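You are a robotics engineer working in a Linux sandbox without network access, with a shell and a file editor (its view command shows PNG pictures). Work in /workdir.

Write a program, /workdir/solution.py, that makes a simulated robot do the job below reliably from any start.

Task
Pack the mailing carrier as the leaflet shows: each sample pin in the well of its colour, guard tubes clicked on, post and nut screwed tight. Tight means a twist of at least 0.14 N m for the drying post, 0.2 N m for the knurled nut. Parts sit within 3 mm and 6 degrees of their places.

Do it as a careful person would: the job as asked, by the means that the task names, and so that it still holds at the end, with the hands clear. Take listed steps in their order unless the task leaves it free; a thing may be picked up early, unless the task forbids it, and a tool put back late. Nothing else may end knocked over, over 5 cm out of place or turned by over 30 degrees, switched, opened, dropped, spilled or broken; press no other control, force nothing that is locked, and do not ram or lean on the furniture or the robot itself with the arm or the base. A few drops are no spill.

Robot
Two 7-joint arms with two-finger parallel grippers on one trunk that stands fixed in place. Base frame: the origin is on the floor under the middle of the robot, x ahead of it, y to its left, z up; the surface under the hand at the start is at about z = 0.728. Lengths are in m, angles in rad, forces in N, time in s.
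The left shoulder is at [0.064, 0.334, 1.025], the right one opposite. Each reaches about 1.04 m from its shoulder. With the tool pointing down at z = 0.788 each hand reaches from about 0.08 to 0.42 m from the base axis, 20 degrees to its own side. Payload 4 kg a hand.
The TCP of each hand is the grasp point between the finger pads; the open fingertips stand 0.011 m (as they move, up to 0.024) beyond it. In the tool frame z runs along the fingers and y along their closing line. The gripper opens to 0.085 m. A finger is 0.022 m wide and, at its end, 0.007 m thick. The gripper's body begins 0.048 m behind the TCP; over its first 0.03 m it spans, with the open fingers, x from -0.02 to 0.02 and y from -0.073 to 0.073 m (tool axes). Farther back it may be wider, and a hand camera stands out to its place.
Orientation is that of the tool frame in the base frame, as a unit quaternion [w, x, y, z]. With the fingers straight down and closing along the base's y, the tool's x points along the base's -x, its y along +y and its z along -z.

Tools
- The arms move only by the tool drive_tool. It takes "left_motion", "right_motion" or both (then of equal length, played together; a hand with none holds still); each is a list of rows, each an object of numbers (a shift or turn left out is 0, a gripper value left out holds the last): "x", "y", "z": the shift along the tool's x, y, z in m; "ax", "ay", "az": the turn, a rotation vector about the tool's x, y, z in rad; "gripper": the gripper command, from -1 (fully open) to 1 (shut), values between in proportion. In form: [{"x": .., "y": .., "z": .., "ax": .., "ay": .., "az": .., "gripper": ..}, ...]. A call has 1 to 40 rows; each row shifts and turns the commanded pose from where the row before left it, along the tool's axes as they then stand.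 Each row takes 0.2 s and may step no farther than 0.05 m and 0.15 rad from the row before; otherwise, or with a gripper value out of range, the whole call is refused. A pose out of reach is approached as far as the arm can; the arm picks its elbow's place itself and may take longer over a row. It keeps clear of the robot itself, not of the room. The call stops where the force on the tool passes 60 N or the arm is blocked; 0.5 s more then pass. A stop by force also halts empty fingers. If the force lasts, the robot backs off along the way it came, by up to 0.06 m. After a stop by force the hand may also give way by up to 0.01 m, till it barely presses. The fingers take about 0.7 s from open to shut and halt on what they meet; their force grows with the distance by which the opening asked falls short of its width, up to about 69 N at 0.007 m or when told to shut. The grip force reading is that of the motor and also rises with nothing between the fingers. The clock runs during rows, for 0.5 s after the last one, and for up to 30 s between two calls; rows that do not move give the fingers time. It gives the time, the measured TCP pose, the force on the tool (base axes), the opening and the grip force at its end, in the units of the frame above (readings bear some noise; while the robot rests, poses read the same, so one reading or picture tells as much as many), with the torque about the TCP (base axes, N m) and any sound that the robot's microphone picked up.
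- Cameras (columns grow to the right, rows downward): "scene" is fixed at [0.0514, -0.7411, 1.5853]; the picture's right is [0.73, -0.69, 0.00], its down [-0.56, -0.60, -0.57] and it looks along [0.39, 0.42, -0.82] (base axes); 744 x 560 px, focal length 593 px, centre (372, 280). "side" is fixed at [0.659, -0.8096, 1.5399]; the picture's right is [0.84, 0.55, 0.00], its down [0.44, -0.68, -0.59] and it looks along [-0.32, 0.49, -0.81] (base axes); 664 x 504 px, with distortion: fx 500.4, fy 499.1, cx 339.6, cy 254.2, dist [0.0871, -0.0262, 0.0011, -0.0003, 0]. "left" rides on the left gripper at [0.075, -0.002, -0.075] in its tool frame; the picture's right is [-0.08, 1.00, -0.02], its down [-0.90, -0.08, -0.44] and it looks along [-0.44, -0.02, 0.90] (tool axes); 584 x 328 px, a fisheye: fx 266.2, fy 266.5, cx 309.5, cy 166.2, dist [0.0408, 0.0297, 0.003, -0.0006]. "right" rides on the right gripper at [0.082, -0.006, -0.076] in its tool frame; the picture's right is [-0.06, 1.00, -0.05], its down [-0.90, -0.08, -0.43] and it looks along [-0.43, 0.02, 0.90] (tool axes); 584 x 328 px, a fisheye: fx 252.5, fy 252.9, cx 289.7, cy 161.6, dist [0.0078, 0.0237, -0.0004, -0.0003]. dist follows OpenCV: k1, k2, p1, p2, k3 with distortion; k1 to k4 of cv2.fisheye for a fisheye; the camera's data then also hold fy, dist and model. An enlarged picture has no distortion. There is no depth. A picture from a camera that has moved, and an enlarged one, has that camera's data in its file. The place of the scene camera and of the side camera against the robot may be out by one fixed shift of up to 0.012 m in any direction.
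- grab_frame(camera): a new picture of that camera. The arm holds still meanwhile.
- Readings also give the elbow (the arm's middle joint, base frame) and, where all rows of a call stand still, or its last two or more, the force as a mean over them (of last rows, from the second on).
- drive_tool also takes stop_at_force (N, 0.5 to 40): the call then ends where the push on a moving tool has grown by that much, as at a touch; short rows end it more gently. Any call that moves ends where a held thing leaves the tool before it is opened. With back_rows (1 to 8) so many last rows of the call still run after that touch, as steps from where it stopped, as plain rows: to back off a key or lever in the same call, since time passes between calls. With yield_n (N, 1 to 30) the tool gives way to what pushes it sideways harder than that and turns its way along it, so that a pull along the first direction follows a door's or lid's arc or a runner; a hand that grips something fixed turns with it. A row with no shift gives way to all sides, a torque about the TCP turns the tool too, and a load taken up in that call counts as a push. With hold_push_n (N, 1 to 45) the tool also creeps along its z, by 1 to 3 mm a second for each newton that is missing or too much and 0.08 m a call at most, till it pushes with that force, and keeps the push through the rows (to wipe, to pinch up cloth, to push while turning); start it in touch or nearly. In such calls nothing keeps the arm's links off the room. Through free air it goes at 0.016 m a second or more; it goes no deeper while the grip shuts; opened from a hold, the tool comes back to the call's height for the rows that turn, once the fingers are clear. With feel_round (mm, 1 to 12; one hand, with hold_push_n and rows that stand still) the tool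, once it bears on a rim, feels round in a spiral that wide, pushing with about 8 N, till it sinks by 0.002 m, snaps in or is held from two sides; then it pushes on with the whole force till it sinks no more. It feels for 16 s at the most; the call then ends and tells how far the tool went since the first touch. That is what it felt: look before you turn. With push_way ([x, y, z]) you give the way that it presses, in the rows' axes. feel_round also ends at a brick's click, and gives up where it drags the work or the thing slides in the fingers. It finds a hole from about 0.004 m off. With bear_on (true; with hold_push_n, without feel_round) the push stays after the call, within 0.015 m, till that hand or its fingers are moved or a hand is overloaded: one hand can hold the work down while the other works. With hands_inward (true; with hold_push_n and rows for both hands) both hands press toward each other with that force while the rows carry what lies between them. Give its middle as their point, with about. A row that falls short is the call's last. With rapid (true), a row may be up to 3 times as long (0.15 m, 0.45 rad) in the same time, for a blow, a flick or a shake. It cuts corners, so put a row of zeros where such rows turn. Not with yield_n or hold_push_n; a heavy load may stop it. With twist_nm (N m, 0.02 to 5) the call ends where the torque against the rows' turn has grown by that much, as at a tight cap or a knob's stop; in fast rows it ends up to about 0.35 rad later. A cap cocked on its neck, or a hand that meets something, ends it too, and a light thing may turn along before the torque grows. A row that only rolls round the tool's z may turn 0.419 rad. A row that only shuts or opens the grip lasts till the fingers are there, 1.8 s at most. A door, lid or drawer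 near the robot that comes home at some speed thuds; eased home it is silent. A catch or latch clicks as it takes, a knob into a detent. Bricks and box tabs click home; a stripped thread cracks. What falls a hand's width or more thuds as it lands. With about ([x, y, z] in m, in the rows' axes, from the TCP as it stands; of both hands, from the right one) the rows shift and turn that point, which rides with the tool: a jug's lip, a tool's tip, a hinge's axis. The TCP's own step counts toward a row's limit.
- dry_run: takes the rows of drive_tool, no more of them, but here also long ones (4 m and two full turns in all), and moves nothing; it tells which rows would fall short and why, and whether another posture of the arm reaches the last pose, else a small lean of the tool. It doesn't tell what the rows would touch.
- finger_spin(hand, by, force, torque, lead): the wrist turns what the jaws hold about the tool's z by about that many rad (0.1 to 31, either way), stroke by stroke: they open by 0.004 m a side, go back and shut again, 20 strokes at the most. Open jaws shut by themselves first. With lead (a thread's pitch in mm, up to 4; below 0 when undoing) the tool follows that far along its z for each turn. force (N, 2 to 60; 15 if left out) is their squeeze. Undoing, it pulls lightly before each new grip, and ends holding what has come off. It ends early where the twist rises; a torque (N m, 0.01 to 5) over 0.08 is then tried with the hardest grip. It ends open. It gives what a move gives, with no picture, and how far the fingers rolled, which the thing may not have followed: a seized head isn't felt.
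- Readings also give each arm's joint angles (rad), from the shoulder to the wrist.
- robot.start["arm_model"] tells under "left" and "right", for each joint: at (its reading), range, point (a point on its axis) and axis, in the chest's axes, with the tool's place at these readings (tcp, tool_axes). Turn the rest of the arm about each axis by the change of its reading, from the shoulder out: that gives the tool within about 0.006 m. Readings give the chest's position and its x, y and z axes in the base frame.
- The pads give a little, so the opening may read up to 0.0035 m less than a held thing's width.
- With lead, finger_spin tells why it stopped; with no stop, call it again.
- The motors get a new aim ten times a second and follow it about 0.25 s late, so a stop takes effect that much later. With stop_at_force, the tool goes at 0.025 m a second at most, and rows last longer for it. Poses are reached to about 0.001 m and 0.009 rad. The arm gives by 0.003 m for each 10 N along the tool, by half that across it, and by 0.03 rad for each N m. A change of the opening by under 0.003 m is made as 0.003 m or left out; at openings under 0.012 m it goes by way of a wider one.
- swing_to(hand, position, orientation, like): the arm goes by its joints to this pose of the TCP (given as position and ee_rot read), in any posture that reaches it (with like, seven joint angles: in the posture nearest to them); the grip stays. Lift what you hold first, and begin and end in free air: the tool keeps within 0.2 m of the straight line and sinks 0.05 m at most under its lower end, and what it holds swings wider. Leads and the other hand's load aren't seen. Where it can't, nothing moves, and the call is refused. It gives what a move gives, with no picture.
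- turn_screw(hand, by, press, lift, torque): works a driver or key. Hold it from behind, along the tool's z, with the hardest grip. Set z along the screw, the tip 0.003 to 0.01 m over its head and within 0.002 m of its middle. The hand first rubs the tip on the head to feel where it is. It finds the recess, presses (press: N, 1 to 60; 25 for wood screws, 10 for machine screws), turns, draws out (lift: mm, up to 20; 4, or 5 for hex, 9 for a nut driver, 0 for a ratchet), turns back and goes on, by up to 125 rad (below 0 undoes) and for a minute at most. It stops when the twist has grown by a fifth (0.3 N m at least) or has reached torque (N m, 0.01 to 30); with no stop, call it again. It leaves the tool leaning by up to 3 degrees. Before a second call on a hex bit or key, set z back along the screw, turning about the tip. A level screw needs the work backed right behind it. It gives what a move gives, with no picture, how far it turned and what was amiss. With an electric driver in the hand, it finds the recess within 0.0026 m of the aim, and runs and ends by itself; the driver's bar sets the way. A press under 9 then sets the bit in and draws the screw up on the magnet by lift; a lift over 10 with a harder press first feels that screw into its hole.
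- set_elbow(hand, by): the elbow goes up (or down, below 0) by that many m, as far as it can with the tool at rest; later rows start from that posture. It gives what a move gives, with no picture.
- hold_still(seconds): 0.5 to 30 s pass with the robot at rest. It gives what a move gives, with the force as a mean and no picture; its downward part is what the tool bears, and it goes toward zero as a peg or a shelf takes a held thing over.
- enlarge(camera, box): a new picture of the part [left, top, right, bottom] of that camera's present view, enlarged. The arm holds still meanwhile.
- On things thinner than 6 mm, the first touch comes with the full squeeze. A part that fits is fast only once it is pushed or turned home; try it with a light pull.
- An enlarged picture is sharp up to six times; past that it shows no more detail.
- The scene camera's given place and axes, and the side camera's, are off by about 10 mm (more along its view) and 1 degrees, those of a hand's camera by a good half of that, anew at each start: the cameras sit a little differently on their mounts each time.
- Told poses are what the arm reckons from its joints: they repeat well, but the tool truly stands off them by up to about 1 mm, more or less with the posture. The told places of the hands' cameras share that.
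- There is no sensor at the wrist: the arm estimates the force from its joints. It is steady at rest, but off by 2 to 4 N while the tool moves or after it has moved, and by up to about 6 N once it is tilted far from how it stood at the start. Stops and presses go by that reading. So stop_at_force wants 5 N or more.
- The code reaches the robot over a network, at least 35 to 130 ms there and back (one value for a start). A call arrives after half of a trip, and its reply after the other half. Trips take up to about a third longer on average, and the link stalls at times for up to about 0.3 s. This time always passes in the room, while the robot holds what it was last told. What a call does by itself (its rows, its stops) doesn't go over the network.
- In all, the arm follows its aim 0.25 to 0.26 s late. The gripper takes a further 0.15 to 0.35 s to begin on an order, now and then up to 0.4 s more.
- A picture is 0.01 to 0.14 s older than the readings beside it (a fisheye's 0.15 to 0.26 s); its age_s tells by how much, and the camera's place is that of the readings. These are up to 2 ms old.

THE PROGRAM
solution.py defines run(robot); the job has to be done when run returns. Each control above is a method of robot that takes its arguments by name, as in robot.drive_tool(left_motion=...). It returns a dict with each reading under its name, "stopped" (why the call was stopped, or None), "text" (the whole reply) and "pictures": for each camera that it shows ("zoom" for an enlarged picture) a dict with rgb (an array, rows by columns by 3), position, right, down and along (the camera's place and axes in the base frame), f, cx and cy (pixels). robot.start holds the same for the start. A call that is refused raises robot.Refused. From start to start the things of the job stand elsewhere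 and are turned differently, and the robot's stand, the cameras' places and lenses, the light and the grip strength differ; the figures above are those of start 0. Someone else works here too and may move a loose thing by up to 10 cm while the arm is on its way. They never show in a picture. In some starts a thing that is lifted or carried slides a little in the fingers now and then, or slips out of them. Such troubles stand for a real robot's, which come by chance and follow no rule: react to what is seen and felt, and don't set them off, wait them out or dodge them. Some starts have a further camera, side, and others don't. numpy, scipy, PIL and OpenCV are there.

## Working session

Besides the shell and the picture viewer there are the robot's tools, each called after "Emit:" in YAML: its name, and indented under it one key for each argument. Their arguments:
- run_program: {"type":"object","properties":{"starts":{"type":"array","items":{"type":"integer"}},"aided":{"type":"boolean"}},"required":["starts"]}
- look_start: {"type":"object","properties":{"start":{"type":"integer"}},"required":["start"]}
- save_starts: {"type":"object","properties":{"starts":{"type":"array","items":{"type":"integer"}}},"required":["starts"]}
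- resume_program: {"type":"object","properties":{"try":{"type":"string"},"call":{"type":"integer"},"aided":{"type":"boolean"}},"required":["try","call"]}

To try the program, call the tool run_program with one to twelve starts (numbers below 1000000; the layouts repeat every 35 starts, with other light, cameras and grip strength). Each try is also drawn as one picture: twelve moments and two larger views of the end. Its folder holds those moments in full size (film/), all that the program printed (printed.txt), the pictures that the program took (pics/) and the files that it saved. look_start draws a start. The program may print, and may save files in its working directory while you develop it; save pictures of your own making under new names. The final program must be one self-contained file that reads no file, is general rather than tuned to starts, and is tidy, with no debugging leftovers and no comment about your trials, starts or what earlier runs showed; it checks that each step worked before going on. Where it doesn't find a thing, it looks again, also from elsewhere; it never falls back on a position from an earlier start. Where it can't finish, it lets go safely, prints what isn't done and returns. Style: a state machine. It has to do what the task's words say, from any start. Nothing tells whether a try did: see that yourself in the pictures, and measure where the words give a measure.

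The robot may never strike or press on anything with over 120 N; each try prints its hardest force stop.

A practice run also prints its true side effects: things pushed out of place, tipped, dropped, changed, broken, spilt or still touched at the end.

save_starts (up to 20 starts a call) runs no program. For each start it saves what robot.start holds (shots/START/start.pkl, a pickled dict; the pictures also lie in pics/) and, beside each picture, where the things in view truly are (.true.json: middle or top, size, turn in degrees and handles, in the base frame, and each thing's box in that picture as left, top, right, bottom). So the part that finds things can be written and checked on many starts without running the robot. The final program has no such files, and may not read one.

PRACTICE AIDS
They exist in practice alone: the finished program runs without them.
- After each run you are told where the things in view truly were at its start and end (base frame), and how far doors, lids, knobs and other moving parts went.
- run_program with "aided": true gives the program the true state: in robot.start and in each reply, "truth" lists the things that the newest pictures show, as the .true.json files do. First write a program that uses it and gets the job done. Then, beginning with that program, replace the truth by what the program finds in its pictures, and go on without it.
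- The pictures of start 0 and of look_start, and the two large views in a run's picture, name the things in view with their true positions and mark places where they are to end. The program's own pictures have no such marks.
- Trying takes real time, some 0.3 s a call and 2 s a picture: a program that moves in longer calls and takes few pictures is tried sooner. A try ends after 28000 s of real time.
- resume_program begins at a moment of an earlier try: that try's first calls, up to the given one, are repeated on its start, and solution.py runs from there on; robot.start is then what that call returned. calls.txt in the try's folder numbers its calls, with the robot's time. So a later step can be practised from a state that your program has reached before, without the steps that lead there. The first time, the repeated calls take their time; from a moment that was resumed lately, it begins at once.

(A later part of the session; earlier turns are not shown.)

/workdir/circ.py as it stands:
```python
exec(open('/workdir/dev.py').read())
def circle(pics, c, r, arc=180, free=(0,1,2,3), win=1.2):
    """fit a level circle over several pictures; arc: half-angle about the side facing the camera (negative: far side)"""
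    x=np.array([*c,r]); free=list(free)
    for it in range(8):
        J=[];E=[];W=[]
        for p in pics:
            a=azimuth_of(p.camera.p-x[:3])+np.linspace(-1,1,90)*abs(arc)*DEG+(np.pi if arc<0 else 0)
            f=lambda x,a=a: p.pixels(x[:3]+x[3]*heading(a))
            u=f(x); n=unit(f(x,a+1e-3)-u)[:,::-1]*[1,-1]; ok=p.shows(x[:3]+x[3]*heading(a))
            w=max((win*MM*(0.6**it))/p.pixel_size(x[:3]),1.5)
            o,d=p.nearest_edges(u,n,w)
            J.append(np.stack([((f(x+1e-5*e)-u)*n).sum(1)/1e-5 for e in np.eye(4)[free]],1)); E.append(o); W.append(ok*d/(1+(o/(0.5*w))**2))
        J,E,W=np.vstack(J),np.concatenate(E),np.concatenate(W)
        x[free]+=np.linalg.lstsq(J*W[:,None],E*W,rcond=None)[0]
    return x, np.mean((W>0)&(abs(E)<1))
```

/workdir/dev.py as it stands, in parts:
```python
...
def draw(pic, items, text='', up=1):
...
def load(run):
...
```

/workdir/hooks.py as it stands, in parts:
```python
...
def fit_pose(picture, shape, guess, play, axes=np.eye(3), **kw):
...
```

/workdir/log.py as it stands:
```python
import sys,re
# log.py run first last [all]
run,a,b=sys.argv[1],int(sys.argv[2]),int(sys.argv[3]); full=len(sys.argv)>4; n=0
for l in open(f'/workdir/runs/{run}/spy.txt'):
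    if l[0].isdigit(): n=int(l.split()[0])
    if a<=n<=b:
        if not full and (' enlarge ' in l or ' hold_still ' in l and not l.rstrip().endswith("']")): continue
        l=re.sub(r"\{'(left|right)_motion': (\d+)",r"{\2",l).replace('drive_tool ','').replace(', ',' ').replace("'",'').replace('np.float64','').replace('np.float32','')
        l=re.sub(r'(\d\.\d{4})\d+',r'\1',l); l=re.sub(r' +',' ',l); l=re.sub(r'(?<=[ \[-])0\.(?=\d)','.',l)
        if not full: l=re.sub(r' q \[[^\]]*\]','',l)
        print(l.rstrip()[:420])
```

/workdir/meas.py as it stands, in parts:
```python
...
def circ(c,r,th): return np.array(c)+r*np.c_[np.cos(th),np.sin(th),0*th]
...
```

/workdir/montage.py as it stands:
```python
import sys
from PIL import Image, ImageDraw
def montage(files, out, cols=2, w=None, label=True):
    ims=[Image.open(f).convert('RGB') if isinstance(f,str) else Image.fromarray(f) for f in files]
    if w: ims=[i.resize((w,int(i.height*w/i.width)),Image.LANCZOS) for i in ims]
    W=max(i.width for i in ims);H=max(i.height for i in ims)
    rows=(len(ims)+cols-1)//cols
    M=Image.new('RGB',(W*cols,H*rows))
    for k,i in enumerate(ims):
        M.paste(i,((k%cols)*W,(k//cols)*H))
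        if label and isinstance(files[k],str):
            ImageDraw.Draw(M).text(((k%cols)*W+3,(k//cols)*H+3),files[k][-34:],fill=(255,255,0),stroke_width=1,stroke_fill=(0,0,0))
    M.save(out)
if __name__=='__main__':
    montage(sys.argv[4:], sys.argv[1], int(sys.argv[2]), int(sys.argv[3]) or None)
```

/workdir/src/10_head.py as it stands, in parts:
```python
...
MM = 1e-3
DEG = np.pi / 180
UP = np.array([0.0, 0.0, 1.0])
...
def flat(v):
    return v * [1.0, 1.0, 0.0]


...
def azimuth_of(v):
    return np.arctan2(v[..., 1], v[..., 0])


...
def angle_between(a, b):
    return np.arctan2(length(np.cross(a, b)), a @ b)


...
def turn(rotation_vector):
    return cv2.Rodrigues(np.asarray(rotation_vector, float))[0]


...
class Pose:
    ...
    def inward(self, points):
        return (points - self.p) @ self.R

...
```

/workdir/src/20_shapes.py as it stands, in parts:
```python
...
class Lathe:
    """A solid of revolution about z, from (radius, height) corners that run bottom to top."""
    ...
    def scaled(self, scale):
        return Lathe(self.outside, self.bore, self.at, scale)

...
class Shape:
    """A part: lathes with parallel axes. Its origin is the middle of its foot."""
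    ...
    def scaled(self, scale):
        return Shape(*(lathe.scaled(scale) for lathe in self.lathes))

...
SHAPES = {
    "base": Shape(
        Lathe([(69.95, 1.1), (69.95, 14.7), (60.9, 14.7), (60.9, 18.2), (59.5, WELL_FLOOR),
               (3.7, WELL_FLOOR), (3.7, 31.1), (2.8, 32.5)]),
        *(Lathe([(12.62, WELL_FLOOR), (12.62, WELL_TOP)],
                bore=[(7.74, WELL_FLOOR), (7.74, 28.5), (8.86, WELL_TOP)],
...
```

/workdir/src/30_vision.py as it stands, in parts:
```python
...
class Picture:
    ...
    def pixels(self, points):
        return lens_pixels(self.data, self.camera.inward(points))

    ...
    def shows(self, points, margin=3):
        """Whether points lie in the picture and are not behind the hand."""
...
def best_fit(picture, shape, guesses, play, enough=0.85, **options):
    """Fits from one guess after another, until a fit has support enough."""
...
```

```bash
cd /workdir && cat > scr.py <<'EOF'
import re,sys
# compact view of the screwing calls
out=[]
for l in open(f'/workdir/runs/{sys.argv[1]}/spy.txt'):
    m=re.match(r"(\d+) (\S+) \S*(screw|tighten)\S* drive_tool . (\{.*?\}) p \[(.*?)\] F \[(.*?)\] M \[(.*?)\] w (\S+) (\S+) q \[(.*?)\] (.*)",l)
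    if m and 'hold_push' in m[4]:
        M=m[7].split(', '); F=m[6].split(', '); q=m[10].split(', ')
        out.append(f"{'S' if 'twist' in m[4] else ''}{q[6]}:{float(M[2]):.2f}"+(' '+m[11][:90] if m[11].strip() else ''))
    elif re.match(r'\s+# (start|spun|tight|overtight|early|inserted|checked|SETB)',l): print(' '.join(out)); out=[]; print(re.sub(' +',' ',l.strip()),end=' | ')
print(' '.join(out))
EOF
python3 scr.py 010_start10
```

```text
# inserted post [-0.07 0.24 3.8 ] | 
# start yaw 55.17 [490.42 -28.01 730.87] part [-0.26 0.12 3.59] 0.83 | S2.2:0.00
# spun yaw 55.35 [490.3 -27.62 730.25] part [ 0.04 -0.17 3.18] 0.88 | S2.1:0.10
# spun yaw 55.35 [490.08 -27.43 730.26] part [ 0.23 -0.31 1.95] 0.91 | S2.0:0.04
# spun yaw 55.36 [490.19 -27.75 730.15] part [ 0.19 -0.34 1.08] 0.89 | S-0.3:0.08
# spun yaw 55.36 [489.9 -27.74 730.38] part [ 0.37 -0.16 1.1 ] 0.87 | -2.4:0.05 -2.3:0.08 -2.1:0.04 -2.0:0.03 -1.9:0.05 -1.7:0.09 -1.6:0.06 -1.4:0.01 -1.3:0.03 -1.2:0.12 -1.0:-0.02 -0.9:0.09 -0.7:0.14 -0.6:0.10 -0.5:0.08 -0.3:0.08 -0.2:0.06 -0.1:0.10 0.0:0.03 0.2:0.05 0.3:0.02 0.4:0.02 0.6:0.01 0.7:-0.06 0.8:0.06 0.9:0.08 1.1:-0.01 1.2:0.13 1.3:0.03 1.4:0.09 1.6:0.06 1.7:0.13 1.8:0.05 1.9:0.05 2.0:0.07 2.2:0.14 2.3:0.03 2.4:0.11 2.5:0.08 2.6:0.14
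# spun yaw 55.3 [490.29 -27.78 730.09] part [ 0.23 -0.37 0.91] 0.9 | -1.9:0.02 -1.8:0.00 -1.6:0.13 -1.5:0.03 -1.4:0.00 -1.2:0.05 -1.1:0.02 -1.0:0.06 -0.8:0.14 -0.7:0.13 -0.6:0.04 -0.4:0.04 -0.3:0.04 -0.2:0.05 -0.0:0.13 0.1:0.01 0.2:0.02 0.4:0.13 0.5:0.01 0.6:0.14 0.7:-0.01 0.9:0.17 1.0:0.04 1.1:0.07 1.2:0.11 1.3:-0.03 1.5:-0.05 1.6:0.00 1.7:0.06 1.8:0.06 1.9:-0.02 2.1:0.04
# tight yaw 53.04 [491.61 -29.5 730.93] part [ 0.45 0.17 -0.19] 0.82 | 2.1:0.04 2.1:0.04 2.2:0.06 2.2:0.03 2.2:0.08 2.3:0.10
# overtight yaw 52.97 [490.94 -29.12 730.63] part [0.39 0.12 0.14] 0.87 | 
# checked post [0.02 0.01 0.55] 0.07 0.85 | 
# inserted cover [ 0.07 -0.46 1.21] | 
# checked cover [ 0.21 -0.01 1.41] 0.21 0.87 | 
# inserted washer [ 0.27 -0.45 18.23] | 
# checked washer [ 0.2 -0.04 -0.28] 0.88 0.82 | 
# inserted nut [0.41 2.22 6.82] | 
# start yaw 52.96 [491.63 -29.42 732.42] part [0.06 0.36 8.55] 0.65 | S2.3:0.18
# spun yaw 52.96 [491.88 -28.14 731.58] part [0.03 0.04 8.61] 0.67 | S2.1:0.17
# spun yaw 52.95 [491.67 -28.13 731.49] part [-0.21 -0.33 7.51] 0.71 | S2.1:-0.03
# spun yaw 52.94 [491.82 -28.02 731.53] part [-0.33 -0.23 6.68] 0.69 | S2.1:0.05
# spun yaw 52.93 [491.7 -28.05 731.33] part [ 0.18 -0.26 5.76] 0.65 | S-1.6:0.00 ['stopped in row 2 (left hand): the torque grew by the amount asked; the commanded pose is
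# early stop | 
# spun yaw 52.94 [493.22 -27.75 731.44] part [ 0.21 -0.24 5.86] 0.62 | S-2.3:-0.01 ['stopped in row 2 (left hand): the torque grew by the amount asked; the commanded pose is
# early stop | 
# spun yaw 52.94 [493.89 -28.64 731.34] part [-0.07 0.05 6.44] 0.62 | S-1.8:0.04 ['stopped in row 4 (left hand): the held thing left the tool; the commanded pose is now th
# early stop | 
# spun yaw 52.94 [494.55 -29.73 731.19] part [-0.15 -0.26 5.76] 0.69 | S-2.1:0.09 ['stopped in row 3 (left hand): the torque grew by the amount asked; the commanded pose is
# early stop | 
# spun yaw 52.95 [494.66 -31.09 731.45] part [-0.35 -0.01 5.65] 0.69 | S-1.4:0.14 ['stopped in row 5 (left hand): the torque grew by the amount asked; the commanded pose is
# early stop | 
# spun yaw 52.95 [494.59 -33.47 731.3 ] part [-0.05 -0.13 5.78] 0.74 | S-2.1:0.05 ['stopped in row 3 (left hand): the torque grew by the amount asked; the commanded pose is
# early stop | 
# spun yaw 52.95 [494.18 -35.47 731.62] part [-0.04 0.11 5.41] 0.67 | S-2.1:-0.04 ['stopped in row 3 (left hand): the torque grew by the amount asked; the commanded pose is
# early stop | 
# spun yaw 52.95 [494.08 -35.2 731.46] part [0.12 0.11 5.4 ] 0.68 | S-1.7:0.15 ['stopped in row 4 (left hand): the torque grew by the amount asked; the commanded pose is
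# early stop | 
# spun yaw 52.95 [494.34 -35.87 731.5 ] part [-0.08 0.17 5.12] 0.72 | S-1.6:0.08 ['stopped in row 5 (left hand): the torque grew by the amount asked; the commanded pose is
# early stop | 
# spun yaw 52.94 [494.18 -35.81 731.11] part [-0.09 0.14 5.04] 0.73 | S-1.9:0.09 ['stopped in row 4 (left hand): the torque grew by the amount asked; the commanded pose is
# early stop | 
# spun yaw 52.94 [494.32 -35.27 731.37] part [ 0.32 -0.14 4.27] 0.65 | S-1.3:0.08 ['stopped in row 6 (left hand): the torque grew by the amount asked; the commanded pose is
# early stop | 
# spun yaw 52.93 [494.15 -34.94 731.38] part [0.06 0.38 4.31] 0.73 | S-0.3:0.03 ['stopped in row 9 (left hand): the torque grew by the amount asked; the commanded pose is
# early stop | 
# spun yaw 52.94 [494.94 -34.3 731.39] part [-0.3 -0.1 3.92] 0.69 | 
# spun yaw 52.94 [494.65 -34.57 731.51] part [-0.31 -0.17 3.92] 0.7 | -2.7:-0.05 -2.6:-0.02 -2.4:0.20 -2.3:0.26 -2.1:0.27 -2.0:0.22 -1.8:0.20 -1.7:0.26 -1.6:0.19 -1.4:0.07 -1.3:0.13 -1.1:0.19 -1.0:0.29 -0.9:0.17 -0.7:0.20 -0.6:0.30 -0.5:0.27 -0.3:0.19 -0.2:0.34 -0.1:0.07 0.1:0.05 0.2:0.37 0.3:0.12 0.4:0.20 0.6:0.33 0.7:0.16 0.8:0.21 1.0:0.19 1.1:0.21 1.2:0.16 1.3:0.11 1.5:0.06 1.6:0.06 1.7:0.14 1.8:0.24 2.0:0.16 2.1:0.21 2.2:0.07 2.3:0.14 2.5:0.22 2.6:0.28 2.7:0.27
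# spun yaw 52.94 [496.56 -34.83 731.55] part [-0.01 0.3 3.59] 0.66 | -2.0:0.21 -1.9:0.20 -1.7:0.36 -1.6:0.12 -1.4:0.24 -1.3:0.02 -1.2:0.05 -1.0:0.25 -0.9:0.24 -0.8:0.30 -0.6:0.22 -0.5:-0.08 -0.3:0.12 -0.2:0.29 -0.1:0.38 0.0:0.25 0.2:0.31 0.3:0.29 0.4:0.31 0.6:0.38 0.7:-0.15 0.8:0.02 0.9:0.18 1.1:-0.03 1.2:0.11 1.3:-0.13 1.4:0.11 1.6:0.13 1.7:0.01 1.8:0.32
# tight yaw 52.94 [497. -37.09 732.28] part [-0.01 0.41 2.29] 0.72 | 1.8:0.54 1.9:0.45 1.9:0.52 1.9:0.68 2.0:0.69 2.0:0.66
# overtight yaw 52.93 [496.92 -36.37 732.36] part [ 0.09 -0.66 2.72] 0.69 | 
# checked nut [ 0.17 -0.33 0.78] 0.74 0.79 | 
```

```bash
cd /workdir && cat > tmp/y.py <<'EOF'
exec(open('/workdir/dev.py').read())
pics,x=load('runs/010_start10'); byn={p.n:p for p in pics}; sc=x['scale']; base=SHAPES['base'].scaled(sc)
print(len(pics))
for f in x['fits']:
    if f['by']=='measure_carrier':
        p=byn[f['n']]; P=Pose(*f['pose']); P=Pose(flat(P.p)+UP*x['table'],P.R)
        g=best_fit(p,base,[P@Pose(np.zeros(3),turn(-UP*a*DEG)) for a in range(0,60,4)],[.005,.005,.002,1e-5,1e-5,.1])
        d=p.tool.inward(g.pose.p+UP*(p.tool.p[2]-g.pose.p[2]))
        print(f['n'],p.meta['by'][-2][:6],'sup %.2f %.2f'%(f['support'],g.support),'yaw %.1f'%(azimuth_of(g.pose.R[:,0])/DEG),'model-bare',((f['pose'][0]-g.pose.p)/MM).round(1),'off',(d[:2]/MM).round(1),'z %.1f tilt %.1f'%((p.tool.p[2]-x['table'])/MM,angle_between(p.tool.axis,-UP)/DEG))
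EOF
python3 tmp/y.py
```

```text
130
2 align sup 0.85 0.74 yaw 55.2 model-bare [-0.  0. -0.] off [1.1 0.2] z 121.0 tilt 0.2
4 align sup 0.86 0.75 yaw 55.2 model-bare [ 0. -0.  0.] off [0.2 0. ] z 119.0 tilt 0.2
6 insert sup 0.87 0.74 yaw 55.2 model-bare [0. 0. 0.] off [0.2 0.1] z 102.0 tilt 0.2
7 where sup 0.87 0.75 yaw 55.2 model-bare [ 0.  0. -0.] off [0.2 0.1] z 102.0 tilt 0.2
9 where sup 0.85 0.73 yaw 55.3 model-bare [0. 0. 0.] off [ 0.3 -0.2] z 96.6 tilt 0.6
11 where sup 0.87 0.71 yaw 55.3 model-bare [-0. -0. -0.] off [ 0.4 -0.6] z 90.2 tilt 0.4
13 where sup 0.85 0.69 yaw 55.4 model-bare [ 0.  0. -0.] off [0.4 0.2] z 84.2 tilt 0.5
15 where sup 0.88 0.76 yaw 55.4 model-bare [0. 0. 0.] off [0.5 0.6] z 80.0 tilt 0.4
17 where sup 0.86 0.70 yaw 55.3 model-bare [-0. -0. -0.] off [ 1.8 -1.3] z 79.4 tilt 1.0
19 where sup 0.89 0.77 yaw -7.0 model-bare [-0.  0. -0.] off [2.1 0.2] z 79.5 tilt 0.2
21 where sup 0.89 0.76 yaw 53.0 model-bare [-0. -0.  0.] off [2.2 0.1] z 79.4 tilt 0.2
23 check sup 0.78 0.78 yaw 53.0 model-bare [-0. -0.  0.] off [ 0.2 -1.3] z 104.1 tilt 0.5
30 align sup 0.78 0.70 yaw 53.0 model-bare [ 0. -0. -0.] off [-0.5  0.3] z 241.8 tilt 0.2
32 align sup 0.75 0.69 yaw 53.0 model-bare [ 0. -0.  0.] off [-0.1  0.2] z 183.0 tilt 0.2
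34 insert sup 0.63 0.57 yaw 53.0 model-bare [ 0.  -0.   0.1] off [-0.  -0.2] z 116.5 tilt 0.3
35 check sup 0.66 0.63 yaw 53.0 model-bare [ 0. -0.  0.] off [ 0.1 -0.5] z 164.7 tilt 0.3
42 align sup 0.84 0.63 yaw 53.0 model-bare [ 0.3 -0.1  1.5] off [-1.3  1.2] z 166.4 tilt 1.2
44 align sup 0.86 0.65 yaw 53.0 model-bare [ 0.3 -0.1  1.5] off [-1.3 -0.8] z 164.3 tilt 0.2
46 insert sup 0.86 0.65 yaw -7.0 model-bare [ 0.3 -0.1  1.5] off [-2.5 -0.8] z 153.0 tilt 0.2
47 check sup 0.78 0.64 yaw 53.0 model-bare [ 0.3 -0.1  1.5] off [-2.1 -0.4] z 203.3 tilt 0.2
54 align sup 0.65 0.64 yaw 52.9 model-bare [ 0.5 -0.6  1.1] off [-1.8  0.7] z 170.0 tilt 1.0
56 align sup 0.69 0.65 yaw 53.0 model-bare [ 0.5 -0.6  1.4] off [ 0.3 -0.2] z 167.6 tilt 1.1
58 insert sup 0.70 0.62 yaw -7.1 model-bare [ 0.5 -0.6  1.2] off [0.2 0.1] z 153.7 tilt 0.5
59 where sup 0.71 0.62 yaw 52.9 model-bare [ 0.5 -0.6  1.3] off [0.2 0.1] z 153.7 tilt 0.5
61 where sup 0.74 0.63 yaw 52.7 model-bare [0.9 0.5 1.2] off [ 0.7 -0.4] z 146.8 tilt 0.8
63 where sup 0.75 0.64 yaw -7.3 model-bare [0.8 0.5 1.2] off [ 0.3 -0.1] z 139.8 tilt 0.4
65 where sup 0.74 0.61 yaw 52.7 model-bare [0.7 0.5 1.3] off [0.5 0.1] z 133.2 tilt 0.6
67 where sup 0.76 0.62 yaw 52.7 model-bare [0.7 0.5 1.1] off [ 0.8 -0.6] z 126.7 tilt 0.8
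69 where sup 0.80 0.67 yaw 51.9 model-bare [-0.1  0.3  1.2] off [-0.2  0.9] z 129.5 tilt 1.8
71 where sup 0.71 0.68 yaw 48.8 model-bare [-0.3  0.7  1.3] off [ 0.3 -0.3] z 130.2 tilt 1.9
73 where sup 0.77 0.69 yaw 44.6 model-bare [0.1 0.5 1.2] off [2.5 2.4] z 129.9 tilt 2.3
75 where sup 0.77 0.69 yaw 43.8 model-bare [0.4 0.3 1.3] off [2.3 0.6] z 130.3 tilt 2.1
77 where sup 0.80 0.68 yaw 35.6 model-bare [-0.1  0.5  1.1] off [0.9 1.3] z 130.4 tilt 2.4
79 where sup 0.80 0.68 yaw 31.3 model-bare [0.1 0.2 1.1] off [ 1.  -0.4] z 130.5 tilt 2.1
81 where sup 0.81 0.68 yaw 27.4 model-bare [-0.2  0.4  1.1] off [ 0.3 -0.1] z 130.4 tilt 1.8
83 where sup 0.81 0.68 yaw 21.0 model-bare [0.1 0.  1.1] off [ 0.2 -1.3] z 130.5 tilt 1.3
85 where sup 0.83 0.69 yaw 21.0 model-bare [0.  0.  1.1] off [ 0.3 -0.7] z 130.0 tilt 1.2
87 where sup 0.84 0.67 yaw 18.2 model-bare [0.  0.  1.3] off [ 0.2 -0.5] z 130.0 tilt 1.0
89 where sup 0.86 0.67 yaw 13.8 model-bare [ 0.  -0.1  1.4] off [ 0.6 -0.6] z 129.8 tilt 0.8
91 where sup 0.78 0.66 yaw 11.6 model-bare [0.4 0.4 1.2] off [0.6 0.1] z 130.3 tilt 0.6
93 where sup 0.82 0.67 yaw 11.7 model-bare [0.4 0.3 1.2] off [ 0.4 -0. ] z 129.6 tilt 0.6
95 where sup 0.68 0.62 yaw -0.8 model-bare [-0.1  0.8  1. ] off [-1.8  1.3] z 117.8 tilt 0.5
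97 where sup 0.68 0.68 yaw -1.3 model-bare [ 0.5 -0.7  1.6] off [-0.4  1.3] z 114.3 tilt 0.6
99 where sup 0.77 0.65 yaw -2.0 model-bare [-0.5  0.2  1.6] off [-0.6  1.2] z 113.8 tilt 0.4
101 check sup 0.71 0.66 yaw -1.8 model-bare [-0.2  0.1  1.3] off [-1.2 -0.6] z 137.2 tilt 0.6
```

```bash
cd /workdir && python3 log.py 010_start10 219 233 all | grep -v -E "enlarge|#" | cut -c1-170; echo; n=$(grep -n "# tight" runs/010_start10/spy.txt | head -1 | cut -d: -f1); sed -n "$((n-8)),$((n+24))p" runs/010_start10/spy.txt | grep -v -E "enlarge|#" | sed "s/drive_tool//; s/'left_motion'://; s/, / /g" | cut -c1-150; python3 log.py 009_start10 235 243 all | grep -v -E "enlarge|#" | cut -c1-130
```

```text
220 309.2 screw l {9 hold_push_n: 10 twist_nm: .3} p [.4911 -.0279 .8312] F [-1.2 2.1 9.7] M [.04 .26 .0] w .0239 17.4 q [.5 .8 -.4 1.4 .3 1.0 2.2]
221 315.0 screw/regrip l {14} p [.4906 -.0285 .8263] F [.9 .2 1.5] M [.0 .18 .08] w .036 .1 q [1.3 1.1 1.3 1.4 -1.1 1.4 -1.7]
222 316.1 where/measure_carrier/look hold_still r {seconds: .5} p [.314 -.4486 1.0606] F [2.4 -.8 .5] M [.22 .46 .02] w .0851 .1 q [-.3 -.1 .2 1.9 .0 1.3 -.0]
225 318.2 screw/regrip/grip l {1} p [.4907 -.028 .8264] F [.2 .0 .7] M [.02 .08 .09] w .0239 17.4 q [1.3 1.1 1.3 1.4 -1.1 1.4 -1.7]
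226 325.4 screw l {15 hold_push_n: 10 twist_nm: .3} p [.4909 -.0278 .8259] F [-1.5 3.5 8.4] M [-.04 .3 .1] w .0239 17.3 q [.8 .8 .1 1.4 -.1 .9 2.1]
227 331.2 screw/regrip l {13} p [.4906 -.0282 .8201] F [1.1 1.6 .3] M [-.25 .18 .05] w .0364 .1 q [1.3 1.1 1.3 1.4 -1.1 1.4 -2.1]
228 332.2 where/measure_carrier/look hold_still r {seconds: .5} p [.314 -.4486 1.0606] F [2.2 2.1 .8] M [-.22 .39 .02] w .0851 .0 q [-.3 -.1 .2 1.9 .0 1.3 -.0]
231 333.6 screw/regrip/grip l {1} p [.4909 -.028 .8203] F [.4 .5 -.2] M [-.08 .07 .09] w .0239 19.9 q [1.3 1.1 1.3 1.4 -1.1 1.4 -2.1]
232 341.2 screw l {16 hold_push_n: 10 twist_nm: .3} p [.4911 -.028 .8197] F [-1.6 3.5 10.4] M [-.14 .31 .04] w .0239 18.0 q [.7 .8 .1 1.4 -.1 .9 2.0]
233 347.1 screw/regrip l {13} p [.4902 -.0281 .8138] F [2.0 1.5 .0] M [-.25 .36 .05] w .0364 .2 q [1.3 1.1 1.2 1.4 -1.0 1.3 -2.0]

320 477.6 screw  l { 5 'hold_push_n': 20} p [0.4932 -0.0285 0.809] F [-2.2 3.9 20.4] M [0.34 0.2 0.06] w 0.0236 29.4 q [0.8 0.8 0.3 1.4 -0.2 0.9 1.8] 
321 479.1 screw  l { 5 'hold_push_n': 20} p [0.4934 -0.0287 0.809] F [2.0 2.0 16.5] M [0.76 0.81 -0.02] w 0.0236 29.2 q [0.8 0.8 0.2 1.4 -0.2 0.9 1.9]
322 480.6 screw  l { 5 'hold_push_n': 20} p [0.4936 -0.0289 0.809] F [0.1 3.7 19.7] M [0.29 0.43 0.04] w 0.0236 29.4 q [0.8 0.8 0.2 1.4 -0.2 0.9 2.1] 
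323 481.7 where/measure_carrier/look hold_still r {'seconds': 0.5} p [0.3137 -0.4485 1.0607] F [-1.1 2.3 0.8] M [-0.33 -0.12 0.15] w 0.0851 0.1 q [-0.
326 483.8 screw  l { 6 'hold_push_n': 40} p [0.4936 -0.0289 0.809] F [-3.1 5.2 38.4] M [1.51 1.07 0.04] w 0.0236 29.6 q [0.8 0.8 0.2 1.4 -0.1 0.9 2.1]
327 485.5 screw  l { 6 'hold_push_n': 40} p [0.4936 -0.029 0.8089] F [-4.0 7.8 39.2] M [0.98 0.92 0.04] w 0.0236 28.9 q [0.8 0.8 0.1 1.4 -0.1 0.9 2.1]
328 487.3 screw  l { 6 'hold_push_n': 40} p [0.4935 -0.0288 0.8089] F [-5.5 9.4 39.7] M [0.54 0.6 0.06] w 0.0236 29.5 q [0.8 0.8 0.1 1.4 -0.1 0.9 2.2]
329 489.0 screw  l { 6 'hold_push_n': 40} p [0.4935 -0.0289 0.8089] F [-6.0 9.4 40.2] M [0.37 0.73 0.03] w 0.0236 29.5 q [0.8 0.8 0.1 1.4 -0.1 0.9 2.2
330 490.7 screw  l { 6 'hold_push_n': 40} p [0.4935 -0.029 0.8089] F [-5.9 9.4 40.6] M [0.36 0.7 0.08] w 0.0236 28.8 q [0.8 0.8 0.1 1.4 -0.1 0.9 2.2] 
331 492.5 screw  l { 6 'hold_push_n': 40} p [0.4935 -0.029 0.8089] F [-3.3 7.1 38.8] M [0.46 0.9 0.1] w 0.0236 29.2 q [0.7 0.8 0.1 1.4 -0.1 0.9 2.3] 
332 494.5 screw/grip  l { 1} p [0.4931 -0.0285 0.8092] F [1.3 -0.1 0.4] M [-0.05 0.26 0.1] w 0.0367 0.0 q [0.7 0.8 0.1 1.4 -0.1 0.9 2.3] 
333 495.5 where/measure_carrier/look hold_still r {'seconds': 0.5} p [0.314 -0.4485 1.0606] F [0.4 1.2 -0.6] M [-0.1 0.11 0.13] w 0.0851 0.1 q [-0.3 -
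336 496.5 check/let_go/grip  l { 1} p [0.4931 -0.0285 0.8092] F [1.5 -0.2 0.4] M [-0.04 0.26 0.08] w 0.0367 0.1 q [0.7 0.8 0.1 1.4 -0.1 0.9 2.3] 
337 498.0 check/let_go/rise  l { 5} p [0.4905 -0.0278 0.8345] F [1.4 -0.3 -1.0] M [0.09 0.19 -0.06] w 0.0367 0.1 q [0.7 0.8 0.1 1.4 -0.1 1.0 2.3] 
338 499.1 check/measure_carrier/look hold_still r {'seconds': 0.5} p [0.314 -0.4485 1.0606] F [0.4 1.2 -0.4] M [-0.1 0.1 0.14] w 0.0851 0.1 q [-0.3 -0
341 505.3 look_down/travel/park  l { 26} p [0.3134 0.4472 1.0619] F [2.6 -0.3 -0.4] M [0.04 0.38 0.12] w 0.0367 0.0 q [0.5 -0.1 0.9 1.9 0.1 1.3 -0.2] 
342 506.1 look_down/travel/park set_elbow l {'by': 0.3} p [0.3135 0.4473 1.0619] F [0.8 0.5 -0.4] M [-0.03 0.09 0.11] w 0.0367 0.1 q [0.5 -0.1 0.9 1.9
235 436.4 screw l {5 hold_push_n: 20} p [.4904 -.0288 .8287] F [-3.1 4.9 19.9] M [-.08 .24 .46] w .0236 29.6 q [.5 .8 -.3 1.4 .3 1
236 437.9 screw/grip l {1} p [.4904 -.0287 .8287] F [.3 1.9 .0] M [-.28 .17 .08] w .0367 .1 q [.5 .8 -.3 1.4 .3 1.0 .8]
237 439.0 where/measure_carrier/look hold_still r {seconds: .5} p [.314 -.4485 1.0606] F [1.3 -.1 -.1] M [.11 .32 -.01] w .0851 .1
240 440.1 check/let_go/grip l {1} p [.4904 -.0287 .8287] F [.3 1.9 .0] M [-.28 .15 .09] w .0367 .0 q [.5 .8 -.3 1.4 .3 1.0 .8]
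241 441.6 check/let_go/rise l {5} p [.4899 -.0279 .8661] F [1.6 .5 -1.3] M [-.11 .28 -.04] w .0367 .1 q [.5 .8 -.4 1.3 .3 1.1 .8]
242 442.7 check/measure_carrier/look hold_still r {seconds: .5} p [.314 -.4485 1.0606] F [1.2 -.1 -.1] M [.1 .31 -.02] w .0851 .0 
```

```bash
cd /workdir && cat > tmp/n.py <<'EOF'
exec(open('/workdir/circ.py').read())
pics,x=load('runs/010_start10'); sc=x['scale']; T=x['table']; base=SHAPES['base'].scaled(sc)
C=[p for p in pics if p.meta['radius']==0.04]; W=[p for p in pics if p.meta['radius']==0.1]
B=Pose(np.array([.4969,-.0364,T]),turn(-UP*1.8*DEG))
for side in ('right','left'):
    F=[fit_pose(p,base,B,[.005,.005,.002,1e-5,1e-5,.1]) for p in W if p.meta['side']==side]
    G=np.array([f.pose.p for f in F if f.support>.5]); ref=G.mean(0); print(side,'base',(ref-B.p)/MM,G.std(0)/MM,[round(f.support,2) for f in F])
    P=[p for p in C if p.meta['side']==side]; Q=[p for p in W if p.meta['side']==side]
    def m(name,P,z,r,c=None,**k):
        res=circle(P,(ref if c is None else flat(c[:3])+UP*ref[2])+UP*z*MM*sc,r*MM*sc,**k); print('  ',name,'xyz',((res[0][:3]-ref)/MM/sc).round(2),'r',(res[0][3]/MM/sc).round(2),'ok',round(res[1],2)); return res[0]
    t=m('nut top',P,134.5,14,win=2); m('nut bore',P,(t[2]-ref[2])/MM/sc,4.1,t,win=.6); m('nut bottom',P,(t[2]-ref[2])/MM/sc-13.5,14,t,arc=60,free=(2,))
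    w=m('washer top',P,116.4,13.03,arc=60,free=(0,1,2)); m('washer bottom',P,108.1,13.03,w,arc=60,free=(2,))
    k=m('knob top',P,108.1,17.85,arc=110); m('knob bottom',P,92,17.85,k,arc=60,free=(2,)); m('cover top',Q,92,64.7); m('cover bottom',Q,14.7,64.7,k,arc=50,free=(2,))
montage([draw(p,[],str(p.n)) for p in sorted(C,key=lambda p:p.camera.p[2])[:3]],'tmp/fits.png',3,440)
EOF
python3 tmp/n.py
```

```text
right base [ 0.49   1.229 -0.225] [0.175 0.066 0.311] [0.64, 0.76, 0.74, 0.72, 0.73, 0.74, 0.76]
   nut top xyz [  0.27   0.05 135.36] r 13.81 ok 0.57
   nut bore xyz [  0.33   0.07 135.39] r 4.28 ok 0.51
   nut bottom xyz [  0.27   0.05 122.71] r 14.0 ok 0.53
   washer top xyz [ -0.36   0.08 116.7 ] r 13.03 ok 0.43
   washer bottom xyz [ -0.36   0.08 108.45] r 13.03 ok 0.36
   knob top xyz [  0.06   0.44 107.8 ] r 17.77 ok 0.72
   knob bottom xyz [ 0.06  0.44 92.69] r 17.85 ok 0.58
   cover top xyz [-0.02  0.49 92.36] r 64.67 ok 0.82
   cover bottom xyz [ 0.06  0.44 15.24] r 64.7 ok 0.59
left base [-0.488  1.994  0.959] [0.469 0.606 0.343] [0.66, 0.79, 0.74, 0.73, 0.73, 0.63, 0.71]
   nut top xyz [  0.27  -0.21 134.92] r 13.95 ok 0.47
   nut bore xyz [  0.38  -0.37 134.9 ] r 4.12 ok 0.63
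   nut bottom xyz [  0.27  -0.21 121.74] r 14.0 ok 0.46
   washer top xyz [ -0.03  -0.34 115.9 ] r 13.03 ok 0.5
   washer bottom xyz [ -0.03  -0.34 107.47] r 13.03 ok 0.46
   knob top xyz [  0.25   0.11 107.26] r 17.87 ok 0.66
   knob bottom xyz [ 0.25  0.11 91.4 ] r 17.85 ok 0.49
   cover top xyz [ 0.01 -0.05 91.63] r 64.92 ok 0.74
   cover bottom xyz [ 0.25  0.11 13.15] r 64.7 ok 0.58
```

View /workdir/tmp/fits.png

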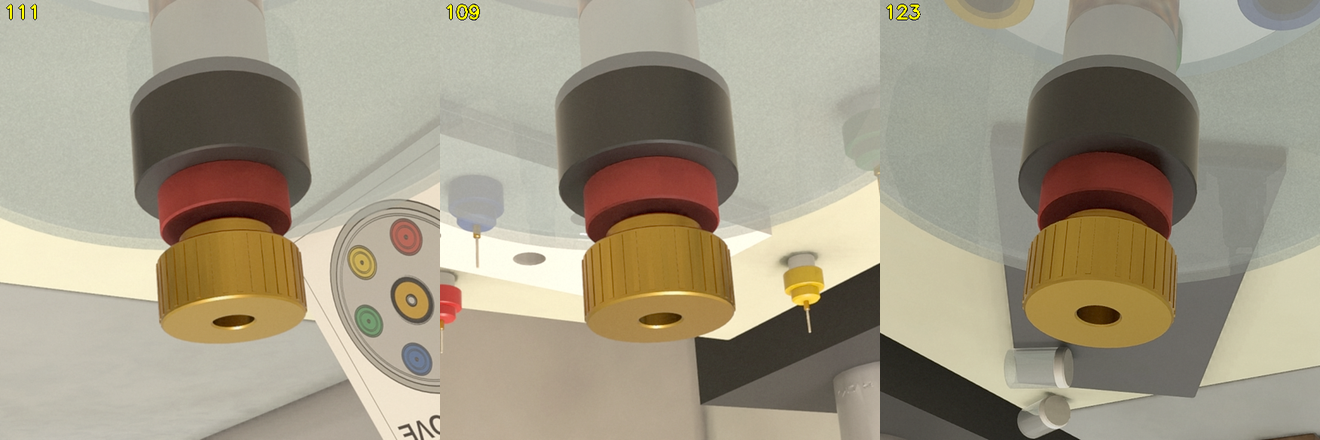

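```bash
cd /workdir && cat > tmp/n.py <<'EOF'
exec(open('/workdir/circ.py').read())
pics,x=load('runs/010_start10'); sc=x['scale']; T=x['table']; byn={p.n:p for p in pics}
ims=[]
for n in (111,109):
    p=byn[n]
    nut=Shape(Lathe([(9,0),(9,4),(13.9,4),(13.9,16.9)],bore=[(4.15,0),(4.15,16.9)])).scaled(sc)
    f=fit_pose(p,nut,Pose(np.array([.4977,-.0351,T+.1182*sc]),np.eye(3)),[.001,.001,.002,1e-4,1e-4,1e-4]); print(f.support,(f.pose.p-[0,0,T])/MM)
    for r in (8.6,9.2): print(circle([p],f.pose.p,r*MM,75,free=(2,3),win=.9)[0][2:]/MM-[f.pose.p[2]/MM,0])
    u=p.pixels(f.pose.p+UP*.004)*2; im=draw(p,[(nut,f.pose)],'',2); ims.append(cv2.getRectSubPix(im,(480,480),tuple(map(float,u))))
for s in range(12):
    X=pickle.load(open(f'tmp/scene{s}.pkl','rb')); m=[p for k,w,p,R in X['parts'] if k=='nut'][0]+UP*.008
    p=[p for p in load(s)[0] if p.meta['radius']==.125 and p.shows(m[None],30).all()][0]
    ims.append(cv2.resize(cv2.getRectSubPix(p.rgb,(100,100),tuple(map(float,p.pixels(m)))),(160,160)))
Image.fromarray(np.hstack([ims[0],np.vstack([np.hstack(ims[2+4*i:6+4*i]) for i in range(3)])])).save('tmp/fits.png')
EOF
python3 tmp/n.py
```

```text
0.612565445026178 [497.683 -35.329 117.647]
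[-0.497  9.305]
[-0.497  9.306]
0.5544041450777202 [497.728 -35.754 118.322]
[-0.649  8.733]
[-0.647  8.734]
```

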